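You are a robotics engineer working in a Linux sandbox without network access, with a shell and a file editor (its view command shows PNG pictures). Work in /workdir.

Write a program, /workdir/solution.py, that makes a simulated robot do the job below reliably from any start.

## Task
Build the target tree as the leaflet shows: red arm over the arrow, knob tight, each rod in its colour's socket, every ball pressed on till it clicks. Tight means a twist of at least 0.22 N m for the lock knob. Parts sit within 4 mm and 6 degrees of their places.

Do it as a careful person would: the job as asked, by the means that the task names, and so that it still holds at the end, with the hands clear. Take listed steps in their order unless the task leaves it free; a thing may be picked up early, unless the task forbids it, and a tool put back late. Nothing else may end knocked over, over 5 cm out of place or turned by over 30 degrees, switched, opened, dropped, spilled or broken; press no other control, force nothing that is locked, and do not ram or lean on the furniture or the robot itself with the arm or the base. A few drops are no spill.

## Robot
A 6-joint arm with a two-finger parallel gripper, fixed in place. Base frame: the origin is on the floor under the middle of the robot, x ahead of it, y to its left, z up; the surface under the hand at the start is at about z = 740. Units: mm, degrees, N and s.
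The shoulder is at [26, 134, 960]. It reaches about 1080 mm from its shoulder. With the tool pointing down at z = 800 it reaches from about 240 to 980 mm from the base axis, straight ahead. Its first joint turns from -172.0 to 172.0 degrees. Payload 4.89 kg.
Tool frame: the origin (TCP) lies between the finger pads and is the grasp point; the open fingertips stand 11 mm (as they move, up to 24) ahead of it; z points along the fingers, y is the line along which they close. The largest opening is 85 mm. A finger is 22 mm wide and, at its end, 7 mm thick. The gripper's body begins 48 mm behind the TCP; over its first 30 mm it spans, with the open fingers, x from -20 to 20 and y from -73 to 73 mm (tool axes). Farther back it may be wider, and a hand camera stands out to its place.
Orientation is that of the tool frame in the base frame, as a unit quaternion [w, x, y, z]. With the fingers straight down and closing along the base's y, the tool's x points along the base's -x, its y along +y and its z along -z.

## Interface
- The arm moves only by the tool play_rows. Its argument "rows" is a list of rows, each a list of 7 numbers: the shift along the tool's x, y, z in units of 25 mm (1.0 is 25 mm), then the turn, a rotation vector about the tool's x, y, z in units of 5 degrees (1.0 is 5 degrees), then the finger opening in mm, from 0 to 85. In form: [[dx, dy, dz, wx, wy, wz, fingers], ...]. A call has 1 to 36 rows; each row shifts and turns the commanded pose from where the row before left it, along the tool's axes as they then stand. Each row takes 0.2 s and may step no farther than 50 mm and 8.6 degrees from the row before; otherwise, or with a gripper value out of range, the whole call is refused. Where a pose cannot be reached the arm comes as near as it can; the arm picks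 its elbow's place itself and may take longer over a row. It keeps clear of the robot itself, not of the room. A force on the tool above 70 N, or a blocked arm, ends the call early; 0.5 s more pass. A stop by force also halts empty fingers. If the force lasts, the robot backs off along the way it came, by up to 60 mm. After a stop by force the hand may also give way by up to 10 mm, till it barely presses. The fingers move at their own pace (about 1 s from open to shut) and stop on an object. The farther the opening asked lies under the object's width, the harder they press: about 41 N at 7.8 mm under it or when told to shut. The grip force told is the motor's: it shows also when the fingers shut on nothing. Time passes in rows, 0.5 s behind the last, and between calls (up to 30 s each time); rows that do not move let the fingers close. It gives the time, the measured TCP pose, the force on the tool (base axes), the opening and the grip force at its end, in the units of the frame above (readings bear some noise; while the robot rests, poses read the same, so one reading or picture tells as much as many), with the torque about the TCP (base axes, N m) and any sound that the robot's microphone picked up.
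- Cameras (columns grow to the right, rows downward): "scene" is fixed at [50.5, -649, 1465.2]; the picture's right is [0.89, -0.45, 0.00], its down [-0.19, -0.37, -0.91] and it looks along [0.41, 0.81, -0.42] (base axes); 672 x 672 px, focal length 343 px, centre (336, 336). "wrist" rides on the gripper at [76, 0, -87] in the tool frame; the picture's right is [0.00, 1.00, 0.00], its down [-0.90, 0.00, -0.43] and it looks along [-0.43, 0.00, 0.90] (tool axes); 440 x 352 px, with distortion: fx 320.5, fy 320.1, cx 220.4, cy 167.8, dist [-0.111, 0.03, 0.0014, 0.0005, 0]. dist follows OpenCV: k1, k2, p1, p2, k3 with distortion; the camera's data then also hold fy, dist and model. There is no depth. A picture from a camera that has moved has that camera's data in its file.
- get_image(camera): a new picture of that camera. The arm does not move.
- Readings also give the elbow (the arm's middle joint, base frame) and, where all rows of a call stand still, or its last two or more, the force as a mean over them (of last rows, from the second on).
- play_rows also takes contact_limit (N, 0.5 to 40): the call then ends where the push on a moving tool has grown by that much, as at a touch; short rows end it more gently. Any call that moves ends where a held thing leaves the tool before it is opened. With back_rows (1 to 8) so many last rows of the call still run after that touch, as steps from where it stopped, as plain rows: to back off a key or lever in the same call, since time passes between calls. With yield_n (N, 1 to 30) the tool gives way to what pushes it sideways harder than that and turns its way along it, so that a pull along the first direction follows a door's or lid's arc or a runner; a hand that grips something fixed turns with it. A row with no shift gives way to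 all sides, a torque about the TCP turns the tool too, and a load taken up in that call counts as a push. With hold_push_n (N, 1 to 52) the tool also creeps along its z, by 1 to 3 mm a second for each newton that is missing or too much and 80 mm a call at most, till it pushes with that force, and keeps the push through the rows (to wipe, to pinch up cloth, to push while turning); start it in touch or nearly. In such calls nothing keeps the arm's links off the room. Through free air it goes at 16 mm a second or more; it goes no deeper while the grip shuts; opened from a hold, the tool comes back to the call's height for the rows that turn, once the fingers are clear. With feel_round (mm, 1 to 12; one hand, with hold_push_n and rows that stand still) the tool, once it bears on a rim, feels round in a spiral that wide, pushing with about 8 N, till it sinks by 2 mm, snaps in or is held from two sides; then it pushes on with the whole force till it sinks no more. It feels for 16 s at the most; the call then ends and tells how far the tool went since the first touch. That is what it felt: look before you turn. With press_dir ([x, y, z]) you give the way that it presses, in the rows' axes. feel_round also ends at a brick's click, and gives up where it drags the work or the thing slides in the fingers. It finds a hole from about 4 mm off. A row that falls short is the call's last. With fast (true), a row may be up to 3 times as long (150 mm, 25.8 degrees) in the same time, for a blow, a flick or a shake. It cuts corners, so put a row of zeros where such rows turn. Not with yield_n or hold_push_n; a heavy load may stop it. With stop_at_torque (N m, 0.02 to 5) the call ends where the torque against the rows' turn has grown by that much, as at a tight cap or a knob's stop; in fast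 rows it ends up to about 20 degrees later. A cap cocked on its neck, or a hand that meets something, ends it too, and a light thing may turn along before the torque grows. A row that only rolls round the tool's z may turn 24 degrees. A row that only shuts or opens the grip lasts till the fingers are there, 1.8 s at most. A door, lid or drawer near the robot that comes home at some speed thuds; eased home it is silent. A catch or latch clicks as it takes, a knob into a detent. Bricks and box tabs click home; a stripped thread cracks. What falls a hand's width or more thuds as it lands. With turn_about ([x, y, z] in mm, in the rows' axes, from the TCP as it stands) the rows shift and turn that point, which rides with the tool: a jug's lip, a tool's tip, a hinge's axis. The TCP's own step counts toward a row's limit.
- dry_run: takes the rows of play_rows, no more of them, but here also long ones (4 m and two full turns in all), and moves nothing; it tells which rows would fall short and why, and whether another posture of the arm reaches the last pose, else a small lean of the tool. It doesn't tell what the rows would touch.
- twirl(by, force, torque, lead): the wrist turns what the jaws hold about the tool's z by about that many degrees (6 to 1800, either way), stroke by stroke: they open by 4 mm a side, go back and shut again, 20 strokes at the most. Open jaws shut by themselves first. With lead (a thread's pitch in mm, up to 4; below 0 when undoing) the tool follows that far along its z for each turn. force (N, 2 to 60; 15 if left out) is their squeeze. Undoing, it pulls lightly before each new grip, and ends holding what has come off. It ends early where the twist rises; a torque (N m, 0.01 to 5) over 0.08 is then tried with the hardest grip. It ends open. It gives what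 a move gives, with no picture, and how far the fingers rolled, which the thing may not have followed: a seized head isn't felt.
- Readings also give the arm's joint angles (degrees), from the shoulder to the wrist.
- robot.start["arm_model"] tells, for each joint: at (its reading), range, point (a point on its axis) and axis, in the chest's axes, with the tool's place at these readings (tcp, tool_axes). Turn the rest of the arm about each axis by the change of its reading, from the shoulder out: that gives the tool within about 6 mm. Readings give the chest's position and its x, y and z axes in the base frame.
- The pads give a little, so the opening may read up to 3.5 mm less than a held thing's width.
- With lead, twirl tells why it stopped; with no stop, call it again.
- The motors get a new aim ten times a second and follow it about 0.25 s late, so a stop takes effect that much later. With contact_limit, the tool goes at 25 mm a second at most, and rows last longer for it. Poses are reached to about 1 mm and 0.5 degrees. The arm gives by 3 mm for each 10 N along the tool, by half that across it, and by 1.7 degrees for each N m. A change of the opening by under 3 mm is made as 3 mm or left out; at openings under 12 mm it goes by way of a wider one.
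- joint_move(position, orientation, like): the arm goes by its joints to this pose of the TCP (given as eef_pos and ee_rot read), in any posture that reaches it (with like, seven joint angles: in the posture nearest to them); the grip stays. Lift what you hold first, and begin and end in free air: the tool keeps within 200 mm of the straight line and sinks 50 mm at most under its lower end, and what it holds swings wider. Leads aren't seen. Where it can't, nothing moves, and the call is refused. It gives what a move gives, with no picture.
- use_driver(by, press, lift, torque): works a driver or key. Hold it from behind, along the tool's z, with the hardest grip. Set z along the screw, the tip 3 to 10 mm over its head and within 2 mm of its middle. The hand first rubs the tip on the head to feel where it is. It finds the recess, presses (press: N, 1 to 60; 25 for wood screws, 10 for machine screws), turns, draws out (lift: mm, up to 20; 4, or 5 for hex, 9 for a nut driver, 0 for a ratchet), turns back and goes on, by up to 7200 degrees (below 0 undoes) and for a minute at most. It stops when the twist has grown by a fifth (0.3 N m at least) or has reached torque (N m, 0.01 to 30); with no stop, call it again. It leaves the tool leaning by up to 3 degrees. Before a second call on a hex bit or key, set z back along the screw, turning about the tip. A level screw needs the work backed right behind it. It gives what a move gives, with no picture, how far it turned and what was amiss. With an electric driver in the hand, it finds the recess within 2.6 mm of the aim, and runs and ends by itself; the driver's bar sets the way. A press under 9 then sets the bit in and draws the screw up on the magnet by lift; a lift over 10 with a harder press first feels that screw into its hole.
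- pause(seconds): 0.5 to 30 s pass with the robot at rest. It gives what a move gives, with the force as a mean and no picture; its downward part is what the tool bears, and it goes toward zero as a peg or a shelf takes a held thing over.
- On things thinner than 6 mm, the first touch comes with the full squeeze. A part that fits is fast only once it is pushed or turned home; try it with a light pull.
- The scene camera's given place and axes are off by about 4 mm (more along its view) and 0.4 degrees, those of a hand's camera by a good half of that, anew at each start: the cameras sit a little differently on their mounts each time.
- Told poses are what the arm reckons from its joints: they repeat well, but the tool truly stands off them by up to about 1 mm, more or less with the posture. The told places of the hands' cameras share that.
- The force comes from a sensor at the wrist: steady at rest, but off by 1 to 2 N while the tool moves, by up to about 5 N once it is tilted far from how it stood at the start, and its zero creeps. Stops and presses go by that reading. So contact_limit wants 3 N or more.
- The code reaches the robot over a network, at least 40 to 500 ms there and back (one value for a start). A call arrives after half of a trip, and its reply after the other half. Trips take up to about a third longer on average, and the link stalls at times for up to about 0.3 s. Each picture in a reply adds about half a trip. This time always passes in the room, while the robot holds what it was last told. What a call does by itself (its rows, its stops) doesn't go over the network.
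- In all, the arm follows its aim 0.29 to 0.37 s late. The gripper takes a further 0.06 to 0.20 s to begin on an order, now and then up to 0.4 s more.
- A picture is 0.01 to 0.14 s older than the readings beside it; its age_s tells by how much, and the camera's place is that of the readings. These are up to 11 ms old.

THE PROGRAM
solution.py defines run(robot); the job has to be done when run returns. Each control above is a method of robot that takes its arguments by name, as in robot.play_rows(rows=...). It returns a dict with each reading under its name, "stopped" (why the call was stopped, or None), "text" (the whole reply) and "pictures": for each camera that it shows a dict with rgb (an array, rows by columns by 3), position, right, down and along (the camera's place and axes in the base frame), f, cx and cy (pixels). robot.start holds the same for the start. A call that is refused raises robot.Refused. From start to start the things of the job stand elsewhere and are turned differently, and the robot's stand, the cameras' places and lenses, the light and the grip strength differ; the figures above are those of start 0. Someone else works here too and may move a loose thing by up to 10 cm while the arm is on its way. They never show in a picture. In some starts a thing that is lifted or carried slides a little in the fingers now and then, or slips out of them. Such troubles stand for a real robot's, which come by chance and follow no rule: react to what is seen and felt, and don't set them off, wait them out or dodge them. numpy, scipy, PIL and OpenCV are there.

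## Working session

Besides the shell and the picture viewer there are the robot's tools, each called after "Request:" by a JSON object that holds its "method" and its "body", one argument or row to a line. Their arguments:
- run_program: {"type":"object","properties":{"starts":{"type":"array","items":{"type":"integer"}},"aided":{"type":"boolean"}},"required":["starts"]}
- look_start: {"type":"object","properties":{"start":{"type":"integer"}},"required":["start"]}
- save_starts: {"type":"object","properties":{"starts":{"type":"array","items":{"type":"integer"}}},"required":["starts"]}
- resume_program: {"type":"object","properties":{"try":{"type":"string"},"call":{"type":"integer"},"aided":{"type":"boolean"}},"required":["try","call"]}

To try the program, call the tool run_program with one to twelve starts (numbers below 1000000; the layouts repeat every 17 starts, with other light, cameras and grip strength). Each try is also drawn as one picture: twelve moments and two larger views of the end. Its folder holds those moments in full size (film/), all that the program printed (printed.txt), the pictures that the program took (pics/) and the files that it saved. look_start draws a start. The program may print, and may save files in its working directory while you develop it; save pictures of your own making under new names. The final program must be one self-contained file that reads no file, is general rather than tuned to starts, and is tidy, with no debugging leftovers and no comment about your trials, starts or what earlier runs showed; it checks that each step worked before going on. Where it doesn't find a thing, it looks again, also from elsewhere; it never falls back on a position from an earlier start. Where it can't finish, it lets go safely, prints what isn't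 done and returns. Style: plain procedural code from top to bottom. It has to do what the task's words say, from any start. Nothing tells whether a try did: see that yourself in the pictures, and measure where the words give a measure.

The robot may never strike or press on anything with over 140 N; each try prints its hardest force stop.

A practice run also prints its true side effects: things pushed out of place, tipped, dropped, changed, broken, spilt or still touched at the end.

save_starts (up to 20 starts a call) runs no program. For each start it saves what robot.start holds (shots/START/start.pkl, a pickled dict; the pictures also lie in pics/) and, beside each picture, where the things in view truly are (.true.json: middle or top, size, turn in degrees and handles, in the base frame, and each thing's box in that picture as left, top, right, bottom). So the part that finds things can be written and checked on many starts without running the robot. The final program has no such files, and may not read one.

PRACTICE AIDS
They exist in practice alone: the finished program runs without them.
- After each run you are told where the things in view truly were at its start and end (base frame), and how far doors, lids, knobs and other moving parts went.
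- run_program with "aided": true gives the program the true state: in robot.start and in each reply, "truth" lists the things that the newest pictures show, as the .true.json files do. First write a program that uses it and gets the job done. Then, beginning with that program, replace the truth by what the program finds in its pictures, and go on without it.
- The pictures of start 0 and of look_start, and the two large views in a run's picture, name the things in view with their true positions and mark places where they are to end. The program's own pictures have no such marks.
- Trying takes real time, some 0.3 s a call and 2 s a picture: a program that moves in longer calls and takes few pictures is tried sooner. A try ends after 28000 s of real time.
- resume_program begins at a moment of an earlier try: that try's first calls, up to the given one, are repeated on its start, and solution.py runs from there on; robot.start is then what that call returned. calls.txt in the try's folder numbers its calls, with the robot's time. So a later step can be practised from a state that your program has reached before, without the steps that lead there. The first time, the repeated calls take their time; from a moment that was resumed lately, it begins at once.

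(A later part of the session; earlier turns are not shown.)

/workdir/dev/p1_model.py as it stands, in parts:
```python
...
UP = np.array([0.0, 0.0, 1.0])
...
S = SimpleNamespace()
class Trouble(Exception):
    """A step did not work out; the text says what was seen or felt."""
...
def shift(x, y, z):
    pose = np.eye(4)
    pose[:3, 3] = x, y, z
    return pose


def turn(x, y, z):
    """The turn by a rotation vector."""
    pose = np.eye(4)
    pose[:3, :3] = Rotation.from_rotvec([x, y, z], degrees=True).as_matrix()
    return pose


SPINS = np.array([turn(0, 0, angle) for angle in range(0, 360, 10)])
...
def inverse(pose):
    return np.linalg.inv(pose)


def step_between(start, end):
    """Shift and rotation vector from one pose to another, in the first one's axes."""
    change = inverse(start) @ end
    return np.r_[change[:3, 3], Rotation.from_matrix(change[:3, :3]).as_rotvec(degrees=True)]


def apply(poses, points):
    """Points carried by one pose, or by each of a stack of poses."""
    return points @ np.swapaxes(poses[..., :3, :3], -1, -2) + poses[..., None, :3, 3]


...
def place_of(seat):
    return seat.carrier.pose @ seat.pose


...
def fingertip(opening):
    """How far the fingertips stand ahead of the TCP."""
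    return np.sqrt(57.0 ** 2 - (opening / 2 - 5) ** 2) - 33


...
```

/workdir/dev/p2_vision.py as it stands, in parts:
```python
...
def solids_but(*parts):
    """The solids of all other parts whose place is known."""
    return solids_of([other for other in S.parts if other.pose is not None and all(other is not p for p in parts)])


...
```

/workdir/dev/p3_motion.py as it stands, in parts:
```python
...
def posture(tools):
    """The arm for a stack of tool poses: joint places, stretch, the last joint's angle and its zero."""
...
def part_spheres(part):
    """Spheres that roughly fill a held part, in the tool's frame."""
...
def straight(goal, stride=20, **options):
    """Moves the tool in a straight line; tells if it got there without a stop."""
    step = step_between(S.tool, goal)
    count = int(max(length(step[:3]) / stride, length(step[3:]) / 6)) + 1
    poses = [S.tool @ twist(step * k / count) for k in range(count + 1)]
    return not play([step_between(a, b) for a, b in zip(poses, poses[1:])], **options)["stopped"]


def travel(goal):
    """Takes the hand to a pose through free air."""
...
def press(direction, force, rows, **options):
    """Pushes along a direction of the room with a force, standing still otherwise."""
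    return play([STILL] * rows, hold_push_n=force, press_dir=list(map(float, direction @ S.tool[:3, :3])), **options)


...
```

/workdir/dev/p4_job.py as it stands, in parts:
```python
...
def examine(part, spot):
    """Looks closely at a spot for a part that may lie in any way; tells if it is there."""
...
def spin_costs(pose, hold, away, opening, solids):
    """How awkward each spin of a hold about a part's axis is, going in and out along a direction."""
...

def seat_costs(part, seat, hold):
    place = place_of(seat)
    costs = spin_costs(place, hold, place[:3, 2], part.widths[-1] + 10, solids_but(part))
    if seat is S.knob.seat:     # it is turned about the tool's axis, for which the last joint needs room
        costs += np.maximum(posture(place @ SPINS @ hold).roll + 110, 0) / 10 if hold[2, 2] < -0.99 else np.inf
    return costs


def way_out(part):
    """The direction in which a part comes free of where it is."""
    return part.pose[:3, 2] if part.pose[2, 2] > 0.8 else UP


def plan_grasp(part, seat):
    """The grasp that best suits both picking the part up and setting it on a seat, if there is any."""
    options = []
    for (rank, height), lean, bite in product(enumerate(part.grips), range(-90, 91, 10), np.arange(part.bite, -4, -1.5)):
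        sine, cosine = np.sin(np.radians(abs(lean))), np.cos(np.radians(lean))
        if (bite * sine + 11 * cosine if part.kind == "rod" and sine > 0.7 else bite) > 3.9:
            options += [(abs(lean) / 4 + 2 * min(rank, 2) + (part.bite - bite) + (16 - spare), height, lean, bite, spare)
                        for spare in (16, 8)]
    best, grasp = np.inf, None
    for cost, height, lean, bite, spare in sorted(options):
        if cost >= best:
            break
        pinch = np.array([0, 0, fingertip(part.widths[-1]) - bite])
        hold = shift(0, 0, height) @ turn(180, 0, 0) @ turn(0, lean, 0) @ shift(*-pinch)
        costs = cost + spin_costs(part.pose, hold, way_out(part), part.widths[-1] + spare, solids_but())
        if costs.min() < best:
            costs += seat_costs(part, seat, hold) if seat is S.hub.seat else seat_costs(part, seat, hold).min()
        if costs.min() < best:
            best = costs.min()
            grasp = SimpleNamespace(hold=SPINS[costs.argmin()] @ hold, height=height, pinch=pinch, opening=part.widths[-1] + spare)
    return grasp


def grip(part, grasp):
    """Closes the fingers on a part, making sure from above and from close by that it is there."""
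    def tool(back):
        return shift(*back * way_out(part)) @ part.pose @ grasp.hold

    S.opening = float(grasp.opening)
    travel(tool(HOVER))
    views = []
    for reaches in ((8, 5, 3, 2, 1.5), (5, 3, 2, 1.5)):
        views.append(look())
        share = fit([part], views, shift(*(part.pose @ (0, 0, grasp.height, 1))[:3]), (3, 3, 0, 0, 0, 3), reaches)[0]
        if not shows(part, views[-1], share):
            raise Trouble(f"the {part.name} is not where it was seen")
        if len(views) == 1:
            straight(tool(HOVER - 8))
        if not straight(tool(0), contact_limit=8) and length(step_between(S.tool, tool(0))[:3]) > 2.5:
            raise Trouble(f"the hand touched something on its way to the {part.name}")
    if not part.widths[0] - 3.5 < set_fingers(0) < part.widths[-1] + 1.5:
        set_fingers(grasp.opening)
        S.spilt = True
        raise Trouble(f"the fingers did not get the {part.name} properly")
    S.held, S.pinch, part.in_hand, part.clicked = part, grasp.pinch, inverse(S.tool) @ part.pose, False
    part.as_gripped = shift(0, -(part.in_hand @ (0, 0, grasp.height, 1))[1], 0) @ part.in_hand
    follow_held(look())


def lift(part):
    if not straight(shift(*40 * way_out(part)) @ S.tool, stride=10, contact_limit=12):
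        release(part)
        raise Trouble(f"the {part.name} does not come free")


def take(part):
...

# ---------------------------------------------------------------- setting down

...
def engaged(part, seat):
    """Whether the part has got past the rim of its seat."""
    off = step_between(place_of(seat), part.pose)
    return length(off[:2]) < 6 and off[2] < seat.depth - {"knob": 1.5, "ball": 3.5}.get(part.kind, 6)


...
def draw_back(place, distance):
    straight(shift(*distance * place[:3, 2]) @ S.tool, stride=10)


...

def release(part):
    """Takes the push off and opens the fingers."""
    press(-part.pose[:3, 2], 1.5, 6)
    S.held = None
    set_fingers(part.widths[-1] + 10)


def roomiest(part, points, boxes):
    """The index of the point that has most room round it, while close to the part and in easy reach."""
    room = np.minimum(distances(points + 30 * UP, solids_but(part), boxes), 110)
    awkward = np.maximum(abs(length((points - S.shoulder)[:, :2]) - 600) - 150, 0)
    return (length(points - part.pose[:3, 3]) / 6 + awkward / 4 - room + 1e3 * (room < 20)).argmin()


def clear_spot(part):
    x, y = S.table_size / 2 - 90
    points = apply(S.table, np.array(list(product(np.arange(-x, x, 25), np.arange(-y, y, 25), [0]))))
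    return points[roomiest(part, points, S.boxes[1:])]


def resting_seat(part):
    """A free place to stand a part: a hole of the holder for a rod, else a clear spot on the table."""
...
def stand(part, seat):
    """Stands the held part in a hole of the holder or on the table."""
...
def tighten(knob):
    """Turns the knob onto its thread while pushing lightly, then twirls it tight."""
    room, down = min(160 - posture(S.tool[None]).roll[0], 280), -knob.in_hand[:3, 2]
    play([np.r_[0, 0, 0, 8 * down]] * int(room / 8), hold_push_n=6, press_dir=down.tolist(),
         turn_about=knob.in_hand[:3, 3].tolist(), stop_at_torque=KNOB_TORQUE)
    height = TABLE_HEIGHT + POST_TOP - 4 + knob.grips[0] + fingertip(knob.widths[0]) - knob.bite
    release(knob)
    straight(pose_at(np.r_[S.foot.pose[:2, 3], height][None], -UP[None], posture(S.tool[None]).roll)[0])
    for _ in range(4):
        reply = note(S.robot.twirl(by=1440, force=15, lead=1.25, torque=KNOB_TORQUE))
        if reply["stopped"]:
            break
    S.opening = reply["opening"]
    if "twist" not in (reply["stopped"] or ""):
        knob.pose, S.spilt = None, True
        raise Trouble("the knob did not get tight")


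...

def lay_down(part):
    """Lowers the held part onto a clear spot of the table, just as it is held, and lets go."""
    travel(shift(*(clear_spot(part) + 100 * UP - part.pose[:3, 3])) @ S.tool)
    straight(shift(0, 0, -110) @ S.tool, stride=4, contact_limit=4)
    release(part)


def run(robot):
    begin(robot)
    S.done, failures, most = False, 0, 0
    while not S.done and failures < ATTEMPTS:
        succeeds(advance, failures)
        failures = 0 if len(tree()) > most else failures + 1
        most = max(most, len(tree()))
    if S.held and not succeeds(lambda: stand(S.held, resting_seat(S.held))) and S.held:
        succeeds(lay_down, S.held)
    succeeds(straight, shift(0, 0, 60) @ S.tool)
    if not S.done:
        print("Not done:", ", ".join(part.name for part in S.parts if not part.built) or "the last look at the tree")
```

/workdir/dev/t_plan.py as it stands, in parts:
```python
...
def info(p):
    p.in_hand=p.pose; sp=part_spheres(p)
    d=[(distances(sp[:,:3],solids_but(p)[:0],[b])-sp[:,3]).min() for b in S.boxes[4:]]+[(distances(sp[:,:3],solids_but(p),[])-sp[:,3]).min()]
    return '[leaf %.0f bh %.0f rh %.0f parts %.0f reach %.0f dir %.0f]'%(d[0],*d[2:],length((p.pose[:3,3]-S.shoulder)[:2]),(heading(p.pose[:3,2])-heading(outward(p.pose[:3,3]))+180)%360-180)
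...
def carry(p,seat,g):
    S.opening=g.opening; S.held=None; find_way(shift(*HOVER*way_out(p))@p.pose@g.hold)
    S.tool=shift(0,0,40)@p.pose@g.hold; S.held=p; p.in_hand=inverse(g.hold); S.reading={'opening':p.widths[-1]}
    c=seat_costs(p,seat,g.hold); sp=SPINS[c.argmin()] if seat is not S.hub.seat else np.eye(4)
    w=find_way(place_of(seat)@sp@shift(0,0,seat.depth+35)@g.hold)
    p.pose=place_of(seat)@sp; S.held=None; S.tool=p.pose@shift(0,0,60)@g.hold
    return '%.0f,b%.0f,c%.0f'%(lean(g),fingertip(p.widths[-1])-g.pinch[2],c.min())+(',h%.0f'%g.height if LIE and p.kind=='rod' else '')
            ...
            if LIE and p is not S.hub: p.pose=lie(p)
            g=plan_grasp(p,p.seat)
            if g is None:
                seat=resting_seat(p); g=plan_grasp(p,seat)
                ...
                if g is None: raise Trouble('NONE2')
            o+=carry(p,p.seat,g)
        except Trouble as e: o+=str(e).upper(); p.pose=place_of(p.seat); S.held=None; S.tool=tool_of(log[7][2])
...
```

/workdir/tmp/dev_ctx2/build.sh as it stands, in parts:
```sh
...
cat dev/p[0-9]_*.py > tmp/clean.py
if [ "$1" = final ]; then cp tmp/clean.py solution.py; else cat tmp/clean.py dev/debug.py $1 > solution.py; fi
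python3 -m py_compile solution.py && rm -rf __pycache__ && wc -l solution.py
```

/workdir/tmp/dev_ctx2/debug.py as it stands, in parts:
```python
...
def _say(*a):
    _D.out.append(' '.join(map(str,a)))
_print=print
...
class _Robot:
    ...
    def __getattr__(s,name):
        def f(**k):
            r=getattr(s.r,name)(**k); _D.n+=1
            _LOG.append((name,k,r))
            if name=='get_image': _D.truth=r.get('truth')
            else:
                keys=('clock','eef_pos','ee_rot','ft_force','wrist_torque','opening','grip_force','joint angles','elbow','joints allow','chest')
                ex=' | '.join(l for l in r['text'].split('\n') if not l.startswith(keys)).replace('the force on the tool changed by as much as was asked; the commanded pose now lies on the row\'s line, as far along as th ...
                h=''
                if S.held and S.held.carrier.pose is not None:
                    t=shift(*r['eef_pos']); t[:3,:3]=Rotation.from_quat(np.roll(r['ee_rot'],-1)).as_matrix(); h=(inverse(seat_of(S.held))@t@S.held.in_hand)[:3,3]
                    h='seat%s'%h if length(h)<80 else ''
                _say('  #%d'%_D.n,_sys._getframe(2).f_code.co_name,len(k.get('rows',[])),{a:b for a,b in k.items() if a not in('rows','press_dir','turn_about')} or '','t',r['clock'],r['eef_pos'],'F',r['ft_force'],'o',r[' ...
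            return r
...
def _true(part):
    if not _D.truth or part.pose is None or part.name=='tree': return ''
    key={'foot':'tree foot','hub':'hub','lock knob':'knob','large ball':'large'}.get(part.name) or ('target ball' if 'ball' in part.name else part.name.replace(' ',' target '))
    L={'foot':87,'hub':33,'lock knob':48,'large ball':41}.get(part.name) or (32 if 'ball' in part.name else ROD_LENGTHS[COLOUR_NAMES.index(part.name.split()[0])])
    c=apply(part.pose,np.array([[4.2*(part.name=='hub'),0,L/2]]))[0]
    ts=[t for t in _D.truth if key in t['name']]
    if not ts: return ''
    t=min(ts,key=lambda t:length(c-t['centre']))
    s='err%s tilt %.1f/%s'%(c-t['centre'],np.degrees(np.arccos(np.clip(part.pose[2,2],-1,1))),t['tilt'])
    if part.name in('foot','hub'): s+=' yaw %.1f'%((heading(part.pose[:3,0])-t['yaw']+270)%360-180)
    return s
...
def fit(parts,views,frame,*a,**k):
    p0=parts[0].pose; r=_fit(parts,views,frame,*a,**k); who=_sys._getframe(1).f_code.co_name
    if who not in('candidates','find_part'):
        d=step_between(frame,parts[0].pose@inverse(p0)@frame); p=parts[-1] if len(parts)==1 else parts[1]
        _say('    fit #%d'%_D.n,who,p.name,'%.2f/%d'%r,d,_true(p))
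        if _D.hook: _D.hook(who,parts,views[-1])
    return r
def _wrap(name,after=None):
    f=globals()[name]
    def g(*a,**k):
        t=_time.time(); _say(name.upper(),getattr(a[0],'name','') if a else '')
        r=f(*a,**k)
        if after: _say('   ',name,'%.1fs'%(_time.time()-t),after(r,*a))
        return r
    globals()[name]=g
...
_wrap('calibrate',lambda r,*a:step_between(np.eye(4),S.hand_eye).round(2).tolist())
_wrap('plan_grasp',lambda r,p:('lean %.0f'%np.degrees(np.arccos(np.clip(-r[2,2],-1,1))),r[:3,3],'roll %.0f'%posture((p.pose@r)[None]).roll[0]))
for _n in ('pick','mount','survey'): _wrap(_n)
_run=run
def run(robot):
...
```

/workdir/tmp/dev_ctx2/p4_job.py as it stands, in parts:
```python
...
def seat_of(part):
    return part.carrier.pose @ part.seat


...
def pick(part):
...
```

```bash
cd /workdir; python3 - <<'E'
s=open('dev/p4_job.py').read()
a=s.index('def seat_costs'); b=s.index('def grip(')
s=s[:a]+'''def seat_costs(part, seat, hold):
    place = place_of(seat)
    costs = spin_costs(place, hold, place[:3, 2], part.widths[-1] + 10, solids_but(part))
    if seat is S.knob.seat:     # it is turned about the tool's axis, for which the last joint needs room
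        costs += np.maximum(posture(place @ SPINS @ hold).roll + 110, 0) / 10 if hold[2, 2] < -0.98 else np.inf
    return costs


def way_out(part):
    """The direction in which a part comes free of where it is."""
    return part.pose[:3, 2] if part.pose[2, 2] > 0.8 else UP


def grasp_options(part, firm):
    """Cost, height on the part, lean from its axis, bite and opening of the possible grasps, the best first."""
    options, most = [], 40 if firm else 90
    for (rank, height), lean, bite in product(enumerate(part.grips), range(-most, most + 1, 10), np.arange(part.bite, -4, -1.5)):
        sine, cosine = np.sin(np.radians(abs(lean))), np.cos(np.radians(lean))
        overlap = bite * sine + 11 * cosine if part.kind == "rod" and sine > 0.7 else bite
        if overlap > (7.9 if firm else 3.9):
            cost = abs(lean) / 4 + max(lean, 0) / 8 + 2 * min(rank, 2) + part.bite - bite
            options += [(cost + 16 - spare, height, lean, bite, part.widths[-1] + spare) for spare in (16, 8)]
    return sorted(options)


def plan_grasp(part, seat):
    """The grasp, if there is any, that best suits both picking the part up and setting it on a seat (or on none)."""
    best, grasp, frame = np.inf, None, part.pose
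    if seat is None and part.kind == "ball":        # to be moved only, it can be gripped from any side
        frame = shift(*(part.pose @ (0, 0, part.grips[0], 1))[:3] - part.grips[0] * UP)
    for cost, height, lean, bite, opening in grasp_options(part, seat is part.seat and part.kind != "rod"):
        if cost >= best:
            break
        pinch = np.array([0, 0, fingertip(part.widths[-1]) - bite])
        hold = shift(0, 0, height) @ turn(180, 0, 0) @ turn(0, lean, 0) @ shift(*-pinch)
        costs = cost + spin_costs(frame, hold, way_out(part), opening, solids_but())
        if seat and costs.min() < best:
            costs += seat_costs(part, seat, hold) if seat is S.hub.seat else seat_costs(part, seat, hold).min()
        if costs.min() < best:
            best, hold = costs.min(), inverse(part.pose) @ frame @ SPINS[costs.argmin()] @ hold
            grasp = SimpleNamespace(hold=hold, height=height, pinch=pinch, opening=opening)
    return grasp


'''+s[b:]
a=s.index('def lift('); b=s.index('# ---------------------------------------------------------------- setting down')
s=s[:a]+'''def pick(part, grasp):
    grip(part, grasp)
    if engaged(part, part.seat):
        return
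    if not straight(shift(*40 * way_out(part)) @ S.tool, stride=10, contact_limit=12):
        release(part, way_out(part))
        raise Trouble(f"the {part.name} does not come free")


def take(part):
    """Gets the part into the hand, fit for mounting. One that lies badly for that is first stood up, or moved."""
    for _ in range(4):
        if S.spilt and not examine(part, (part.pose @ (*part.marks[0][1], 1))[:3]):
            raise Trouble(f"the {part.name} is not where it was seen")
        if grasp := plan_grasp(part, part.seat):
            pick(part, grasp)
            return
        seat = resting_seat(part)
        if grasp := plan_grasp(part, seat):
            pick(part, grasp)
            stand(part, seat)
        elif grasp := plan_grasp(part, None):
            pick(part, grasp)
            lay_down(part)
        else:
            break
    raise Trouble(f"the {part.name} cannot be gripped where it is")


'''+s[b:]
s=s.replace('''def release(part):
    """Takes the push off and opens the fingers."""
    press(-part.pose[:3, 2], 1.5, 6)''','''def release(part, away):
    """Takes the push off and opens the fingers."""
    press(-away, 1.5, 6)''')
s=s.replace('''    release(part)
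    part.pose = place
    draw_back(place, 60)
''','''    release(part, UP)
    part.pose = place
    draw_back(place, 60)


def lay_down(part):
    """Lowers the held part onto a clear spot of the table, at the slant at which it is held, and lets go."""
    spheres = part_spheres(part)
    middles = apply(S.tool, spheres[:, :3])
    hold = inverse(shift(*middles[:, :2].mean(0), (middles[:, 2] - spheres[:, 3]).min())) @ S.tool
    spot = shift(*clear_spot(part) + 25 * UP)
    travel(spot @ SPINS[spin_costs(spot, hold, UP, part.widths[-1] + 10, solids_but(part)).argmin()] @ hold)
    straight(shift(0, 0, -45) @ S.tool, stride=3, contact_limit=4)
    release(part, UP)
    S.spilt = True
    draw_back(spot, 60)
''')
s=s.replace("    release(knob)\n","    release(knob, UP)\n").replace('''        release(part)
    part.pose, part.built''','''        release(part, place_of(seat)[:3, 2])
    part.pose, part.built''')
a=s.index('def lay_down(part):\n    """Lowers the held part onto a clear spot of the table, just'); b=s.index('def run(')
s=s[:a]+s[b:]
s=s.replace("[:, :2]) - 600) - 150, 0)","[:, :2]) - 560) - 110, 0)")
open('dev/p4_job.py','w').write(s)

s=open('dev/t_plan.py').read()
a=s.index("            g=plan_grasp(p,p.seat)\n"); b=s.index("            o+=carry(p,p.seat,g)")
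s=s[:a]+'''            for k in range(4):
                if g:=plan_grasp(p,p.seat): break
                seat=resting_seat(p)
                if g:=plan_grasp(p,seat): o+='UP'+carry(p,seat,g)+'>'
                elif g:=plan_grasp(p,None):
                    T=p.pose@g.hold; p.in_hand=inverse(g.hold); sp=part_spheres(p); m=apply(T,sp[:,:3]); hold=inverse(shift(*m[:,:2].mean(0),(m[:,2]-sp[:,3]).min()))@T
                    spot=shift(*clear_spot(p)+25*UP); c=spin_costs(spot,hold,UP,p.widths[-1]+10,solids_but(p))
                    p.pose=shift(0,0,-25)@spot@SPINS[c.argmin()]@hold@p.in_hand; o+='MOVE%.0f,c%.0f>'%(np.degrees(np.arccos(-T[2,2])),c.min())
                else: raise Trouble('NONE'+info(p))
            else: raise Trouble('NONE2'+info(p))
'''+s[b:]
open('dev/t_plan.py','w').write(s)

s=open('dev/debug.py').read()
s=s.replace("S.held and S.held.carrier.pose is not None","S.held and S.held.seat.carrier.pose is not None").replace("seat_of(S.held)","place_of(S.held.seat)")
s=s.replace("part.name=='tree': return ''","part.name in('tree','rod holder'): return ''")
s=s.replace("""    if who not in('candidates','find_part'):""","""    if who not in('candidates','find_part','find_fallen') and not (who=='follow_held' and len(a)>1):""")
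a=s.index("_wrap('plan_grasp'"); b=s.index("_run=run")
s=s[:a]+'''_wrap('plan_grasp',lambda g,p,s:g and ('lean %.0f h%.0f bite %.0f o%.0f'%(np.degrees(np.arctan2(inverse(g.hold)[0,2],-g.hold[2,2])),g.height,fingertip(p.widths[-1])-g.pinch[2],g.opening),'roll %.0f tilt %.0f'%(posture((p.pose@g.hold)[None]).roll[0],np.degrees(np.arccos(np.clip(-(p.pose@g.hold)[2,2],-1,1)))),'seat' if s is p.seat else 'rest' if s else 'move'))
_wrap('find_fallen',lambda r,p,v,spot:('%.2f'%r,spot,_true(p)))
_wrap('sightings',lambda r,*a:np.round(r[:5]).tolist())
for _n in ('pick','mount','survey','stand','lay_down','inspect'): _wrap(_n)
_fh=follow_held
def follow_held(view):
    p=S.held; g=p.as_gripped; _fh(view)
    if p.as_gripped is not g:
        pads=shift(*S.pinch); d=step_between(pads,p.as_gripped@inverse(g)@pads); _say('    SLID',d,_true(p)); _print('[slid]',p.name,d)
'''+s[b:]
open('dev/debug.py','w').write(s)
E
export OMP_NUM_THREADS=1; (timeout 560 python3 dev/t_plan.py 2 20 21 22 23 > tmp/o2.txt 2>&1 &); timeout 560 python3 dev/t_plan.py 1 17 18 19 20 > tmp/o1.txt; cat tmp/o1.txt tmp/o2.txt
```

```text
17 hu:0,b10,c0 lo:UP-40,b7,c0>0,b10,c1 la:MOVE0,c0>-10,b15,c0 gr:-50,b-3,c0,h77 bl:-70,b2,c0,h62 or:-80,b3,c0,h86 ye:MOVE1,c0>-50,b-3,c1,h39 re:-60,b-2,c0,h39 ba:UP-40,b4,c0>-0,b15,c0 ba:MOVE10,c0>UP-20,b4,c0>0,b15,c0 ba:UP-10,b6,c0>0,b15,c0 ba:UP-20,b4,c0>-0,b15,c0 ba:UP60,b4,c0>-20,b14,c0 99s
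18 hu:-0,b10,c0 lo:UP-30,b8,c0>0,b10,c1 la:-20,b12,c0 gr:60,b-2,c1,h32 bl:-50,b-3,c0,h62 or:-70,b2,c0,h47 ye:MOVE1,c0>-50,b-2,c0,h39 re:NONE[LEAF 44 BH 119 RH 66 PARTS 5 REACH 829 DIR 162] ba:MOVE0,c0>MOVEnan,c0>MOVE0,c0>MOVE0,c0>NONE2[LEAF 246 BH 259 RH 290 PARTS 94 REACH 598 DIR -34] ba:UP30,b4,c0>-0,b15,c0 ba:MOVE20,c0>UP-10,b6,c0>-10,b14,c0 ba:MOVE20,c0>UP-10,b6,c0>-0,b15,c0 ba:UP30,b4,c0>-40,b14,c0 133s
19 hu:0,b10,c0 lo:UP60,b7,c0>-0,b10,c1 la:40,b10,c0 gr:-70,b2,c0,h77 bl:NONE[LEAF 203 BH 13 RH 23 PARTS 47 REACH 642 DIR 116] or:NONE[LEAF 164 BH 68 RH 38 PARTS 4 REACH 659 DIR 114] ye:-50,b-2,c0,h39 re:NONE[LEAF 190 BH 34 RH 43 PARTS 39 REACH 620 DIR 92] ba:UP50,b4,c0>0,b15,c0 ba:UP-10,b6,c0>-0,b15,c0 ba:UP60,b6,c0>0,b15,c0 ba:MOVE40,c0>UP-10,b6,c0>-0,b15,c0 ba:NONE[LEAF 90 BH 113 RH 5 PARTS 145 REACH 729 DIR -72] 155s
20 hu:0,b10,c0 lo:UP-40,b7,c0>0,b10,c1 la:-40,b12,c0 gr:-50,b-3,c0,h77 bl:-50,b-3,c0,h62 or:-60,b-2,c0,h47 ye:MOVE1,c0>-50,b-3,c0,h39 re:UP70,b2,c2,h39>-0,b12,c0,h39 ba:UP70,b4,c2>-0,b15,c0 ba:UP70,b4,c2>-0,b15,c0 ba:UP60,b4,c0>0,b15,c0 ba:MOVE10,c0>UP-40,b4,c0>-10,b14,c0 ba:UP-20,b4,c0>-0,b15,c0 74s
20 hu:0,b10,c0 lo:MOVE10,c0>UP50,b7,c0>-0,b10,c1 la:-30,b10,c0 gr:-70,b2,c0,h92 bl:-50,b-3,c0,h62 or:MOVE1,c0>-60,b-2,c0,h47 ye:-60,b-2,c2,h39 re:NONE[LEAF 170 BH 312 RH 336 PARTS 22 REACH 656 DIR -38] ba:MOVE10,c0>UP-20,b4,c0>0,b15,c0 ba:UP-20,b4,c0>0,b15,c0 ba:UP30,b4,c0>-0,b15,c0 ba:UP60,b6,c2>-10,b15,c0 ba:UP50,b4,c0>-0,b15,c0 93s
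21 hu:0,b10,c0 lo:NONE[LEAF 122 BH 233 RH 224 PARTS 10 REACH 646 DIR 24] la:-20,b12,c0 gr:-50,b-3,c0,h77 bl:-50,b-3,c0,h62 or:MOVE1,c0>-50,b-3,c2,h47 ye:-60,b-2,c2,h39 re:70,b2,c0,h56 ba:UP-40,b4,c0>0,b15,c0 ba:MOVE30,c0>UP-10,b6,c0>0,b15,c0 ba:UP-20,b4,c0>-0,b15,c0 ba:MOVE0,c0>UP-40,b4,c1>-0,b15,c0 ba:MOVE0,c0>UP-40,b4,c1>NO CLEAR WAY WAS FOUND FOR THE HAND 114s
22 hu:-0,b10,c0 lo:UP50,b7,c0>-0,b10,c1 la:UP60,b14,c0>-0,b20,c0 gr:-50,b-3,c0,h81 bl:NONE[LEAF 199 BH 62 RH 96 PARTS 14 REACH 506 DIR 37] or:50,b-3,c0,h74 ye:-50,b-3,c0,h39 re:NONE[LEAF 199 BH 44 RH 85 PARTS 15 REACH 561 DIR 57] ba:NO CLEAR WAY WAS FOUND FOR THE HAND ba:UP-20,b4,c0>0,b15,c0 ba:UP-20,b4,c0>-0,b15,c0 ba:NO CLEAR WAY WAS FOUND FOR THE HAND ba:MOVE40,c1>MOVE0,c0>UP-20,b4,c0>0,b15,c0 173s/workdir/dev/t_plan.py:41: RuntimeWarning: invalid value encountered in arccos
  p.pose=shift(0,0,-25)@spot@SPINS[c.argmin()]@hold@p.in_hand; o+='MOVE%.0f,c%.0f>'%(np.degrees(np.arccos(-T[2,2])),c.min())
```

```bash
cd /workdir && ls && ls dev && wc -l dev/p*.py
```

```text
dev
pics
runs
shots
solution.py
start0
tmp
base.py
build.sh
cam.py
collect.py
data.py
debug.py
explore1.py
explore2.py
explore3.py
explore4.py
explore5.py
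explore6.py
explore7.py
explore8.py
hist.py
hubfit.py
lib.py
mont.py
p1_model.py
p2_vision.py
p3_motion.py
p4_job.py
replay.py
t_bundle.py
t_col.py
t_find.py
t_fit.py
t_held.py
t_model.py
t_plan.py
t_table.py
  229 dev/p1_model.py
  424 dev/p2_vision.py
  186 dev/p3_motion.py
  522 dev/p4_job.py
 1361 total
```

```bash
cd /workdir && cat dev/p1_model.py
```

```text
"""Builds the target tree: hub, lock knob, large ball, five rods, five small balls.

The parts are modelled as cylinders and spheres. They are found by colour in the wrist
camera's pictures and measured by fitting their outlines, on the table, in the fingers
and on the tree. The same models keep the hand and the arm clear of things.
Lengths are in mm, angles in degrees, and a pose is a 4x4 matrix.
"""
from itertools import product
from types import SimpleNamespace

import cv2
import numpy as np
from scipy.spatial.transform import Rotation

# What a pixel shows. The five colours stand in the order of the hub's sockets.
RED, BLUE, YELLOW, GREEN, ORANGE, TABLE, GREY, BLACK = range(8)
HUES = {RED: (-25, 12, 0.42), BLUE: (203, 255, 0.35), YELLOW: (34, 70, 0.42),      # from, to, least saturation
        GREEN: (90, 155, 0.26), ORANGE: (12, 34, 0.45)}
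LIKENESS = np.array([[1, -0.5, -0.5], [0, -1, 1], [0.5, 0.5, -1], [0, 1, -1], [1, 0, -1],  # RGB sums that are high
                     [-1, 0.5, 0.5], [0, 0, 0], [-0.2, -0.2, -0.2]])                       # on each label
COLOUR_NAMES = ("red", "blue", "yellow", "green", "orange")
TABLE_RGB = np.array([0.63, 1.0, 1.0])
TABLE_HEIGHT = 740.0

ROD_LENGTHS = (68.0, 113.0, 83.0, 128.0, 98.0)
SOCKET_TILT = 28.0
PIN_LENGTH = 20.3
HUB_SEAT = 45.0          # heights over the foot's underside
KNOB_SEAT = 77.0
POST_TOP = 87.0
FOOT_TOP = 17.5
HOLES = range(-90, 91, 45)      # along the rod holder

SURVEY_HEIGHT = 340.0    # of the TCP over the table, well above the leaflet
HOVER = 85.0             # how far over a grip the hand stops to look
KNOB_TORQUE = 0.3        # N m, with some margin over what counts as tight
ATTEMPTS = 10            # for each part

UP = np.array([0.0, 0.0, 1.0])
STILL = np.zeros(6)

# What is known about the robot and the table; filled in by begin().
S = SimpleNamespace()


class Trouble(Exception):
    """A step did not work out; the text says what was seen or felt."""


# ---------------------------------------------------------------- geometry

def length(v):
    return np.linalg.norm(v, axis=-1)


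def unit(v):
    return v / (length(v)[..., None] + 1e-12)


def shift(x, y, z):
    pose = np.eye(4)
    pose[:3, 3] = x, y, z
    return pose


def turn(x, y, z):
    """The turn by a rotation vector."""
    pose = np.eye(4)
    pose[:3, :3] = Rotation.from_rotvec([x, y, z], degrees=True).as_matrix()
    return pose


SPINS = np.array([turn(0, 0, angle) for angle in range(0, 360, 10)])


def twist(values):
    return shift(*values[:3]) @ turn(*values[3:6])


def inverse(pose):
    return np.linalg.inv(pose)


def step_between(start, end):
    """Shift and rotation vector from one pose to another, in the first one's axes."""
    change = inverse(start) @ end
    return np.r_[change[:3, 3], Rotation.from_matrix(change[:3, :3]).as_rotvec(degrees=True)]


def apply(poses, points):
    """Points carried by one pose, or by each of a stack of poses."""
    return points @ np.swapaxes(poses[..., :3, :3], -1, -2) + poses[..., None, :3, 3]


def heading(v):
    return np.degrees(np.arctan2(v[..., 1], v[..., 0]))


# ---------------------------------------------------------------- models
# A solid is a row: centre (3), axis (3), radius, half length (0 for a sphere), colour,
# and whether its outline is true enough to measure by.

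def cylinder(low, high, radius, colour, exact=True):
    return np.array([[0, 0, (low + high) / 2, 0, 0, 1, radius, (high - low) / 2, colour, exact]], float)


def sphere(height, radius, colour):
    return np.array([[0, 0, height, 0, 0, 0, radius, 0, colour, True]], float)


def placed(solids, pose):
    return np.column_stack([apply(pose, solids[:, :3]), solids[:, 3:6] @ pose[:3, :3].T, solids[:, 6:]])


def socket_mouth(colour):
    """A socket's mouth in the hub's frame, z out of the socket and x away from the hub."""
    return turn(0, 0, 72 * colour) @ shift(49.4, 0, 29.5) @ turn(0, SOCKET_TILT, 0)


def foot_model():
    """The foot, with x along its arrow."""
    return np.vstack([cylinder(2, 14.5, 60, GREY), cylinder(14.5, FOOT_TOP, 57, GREY, False),
                      cylinder(FOOT_TOP, 44.1, 12.2, GREY), cylinder(44.1, 57, 7.5, GREY, False),
                      cylinder(57, 84.7, 4.15, GREY),
                      placed(cylinder(FOOT_TOP, FOOT_TOP + 0.2, 5, RED, False), shift(26, 0, 0))])


def hub_model():
    """The hub, with x along its red arm."""
    solids = [cylinder(0, 30.8, 16, GREY), cylinder(30.8, 30.9, 4.35, BLACK)]
    for colour in HUES:
        socket = np.vstack([cylinder(-6.9, -1, 8.55, colour), cylinder(-1, -0.9, 4.05, BLACK),
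                            cylinder(-25, -6.9, 7, BLACK, False)])
        arm = turn(0, 0, 72 * colour) @ shift(0, 0, 4.5) @ turn(0, 90, 0)
        solids += [placed(socket, socket_mouth(colour)), placed(cylinder(16, 48, 5, GREY, False), arm)]
    return np.vstack(solids)


def knob_model():
    return np.vstack([cylinder(0, 12, 9, RED), cylinder(12, 29.5, 14, RED), cylinder(29.5, 39.2, 7, RED),
                      cylinder(39.2, 40, 6, RED, False), cylinder(40, 46.4, 4, GREY)])


def rod_model(colour):
    top = ROD_LENGTHS[colour]
    return np.vstack([cylinder(0, 23.3, 4, GREY), cylinder(23.3, 42.9, 6.7, colour), cylinder(42.9, 46, 3.85, BLACK, False),
                      cylinder(46, top - 16.1, 3.85, BLACK), cylinder(top - 16.1, top - 9.1, 5.4, GREY),
                      cylinder(top - 9.1, top - 1.4, 2.95, GREY)])


def ball_model(radius, collar):
    return np.vstack([sphere(radius + 7, radius, GREY), cylinder(0.5, 10, collar, BLACK)])


def new_part(name, kind, model, marks=(), stands_at=0, **details):
    """marks: (colour, point) pairs that it is spotted by. stands_at: how far over the table it stands at first.

    Among the details, it is best gripped at one of the heights in grips, with the fingertips bite
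    beyond that, and the fingers then stand apart by something within widths.
    """
    return SimpleNamespace(name=name, kind=kind, model=model, marks=marks, stands_at=stands_at, pose=None,
                           built=False, clicked=False, **details)


def new_seat(carrier, pose, depth):
    """A place for a part in the frame of its carrier, depth below where the two first touch."""
    return SimpleNamespace(carrier=carrier, pose=pose, depth=depth)


def place_of(seat):
    return seat.carrier.pose @ seat.pose


def new_ball(name, radius, collar, carrier, height):
    return new_part(name, "ball", ball_model(radius, collar), [(GREY, (0, 0, radius + 7))], widths=(2 * radius,),
                    grips=(radius + 7,), bite=radius + 2.5, seat=new_seat(carrier, shift(0, 0, height), 8))


def new_rod(colour):
    top = ROD_LENGTHS[colour]
    lowest = max(top - 51, 39)
    return new_part(COLOUR_NAMES[colour] + " rod", "rod", rod_model(colour), [(colour, (0, 0, 33))], 4, widths=(8, 14),
                    grips=(lowest, lowest + 4, *np.arange(top - 12, 30, -12)), bite=12,
                    seat=new_seat(S.hub, socket_mouth(colour) @ shift(0, 0, -PIN_LENGTH), PIN_LENGTH))


def new_parts():
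    holes = np.vstack([placed(cylinder(24, 24.1, 4.35, BLACK), shift(x, 0, 0)) for x in HOLES])
    S.holder = new_part("rod holder", "holder", holes)
    S.foot = new_part("foot", "foot", foot_model(), [(RED, (26, 0, FOOT_TOP))])
    S.hub = new_part("hub", "hub", hub_model(), [(colour, socket_mouth(colour)[:3] @ (0, 0, -3, 1)) for colour in HUES],
                     widths=(32,), grips=(24,), bite=10, seat=new_seat(S.foot, shift(0, 0, HUB_SEAT), POST_TOP - HUB_SEAT))
    S.knob = new_part("lock knob", "knob", knob_model(), [(RED, (0, 0, 22))], widths=(28,), grips=(21,), bite=10,
                      seat=new_seat(S.foot, shift(0, 0, KNOB_SEAT), POST_TOP - KNOB_SEAT))
    large_ball = new_ball("large ball", 17, 8.5, S.knob, 40)
    colours = np.argsort(ROD_LENGTHS)
    rods = [new_rod(colour) for colour in colours]
    balls = [new_ball("ball for the " + rod.name, 12.5, 7, rod, ROD_LENGTHS[colour] - 8) for rod, colour in zip(rods, colours)]
    S.parts = [S.foot, S.hub, S.knob, large_ball, *rods[::-1], *balls]      # in the order of the leaflet
    S.foot.built = True


def box(pose, size):
    return SimpleNamespace(pose=pose, half=np.array(size, float) / 2)


def fingertip(opening):
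    """How far the fingertips stand ahead of the TCP."""
    return np.sqrt(57.0 ** 2 - (opening / 2 - 5) ** 2) - 33


def finger_boxes(tool, opening):
    """The fingers, as far as they hide things from the wrist camera."""
    gap, tip = opening / 2, fingertip(opening)
    return [box(tool @ shift(0, side * (gap + y), tip + z), size) for side in (-1, 1)
            for y, z, size in ((5.5, -19, (24, 11, 40)), (12, -33, (26, 20, 30)), (20, -60, (42, 44, 44)))]


def distances(points, solids, boxes):
    """How far each point is from the nearest solid or box; below 0 inside it."""
    centre, axis, radius, half = solids[:, :3], solids[:, 3:6], solids[:, 6], solids[:, 7]
    along = points @ axis.T - (centre * axis).sum(1)
    square = (points ** 2).sum(1)[:, None] - 2 * points @ centre.T + (centre ** 2).sum(1)
    side, end = np.sqrt(np.maximum(square - along ** 2, 0)) - radius, np.where(half > 0, abs(along) - half, -radius)
    nearest = np.where((side > 0) & (end > 0), np.hypot(side, end), np.maximum(side, end)).min(1, initial=1e3)
    for block in boxes:
        beyond = abs((points - block.pose[:3, 3]) @ block.pose[:3, :3]) - block.half
        nearest = np.minimum(nearest, length(np.maximum(beyond, 0)) + np.minimum(beyond.max(1), 0))
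    return nearest
```

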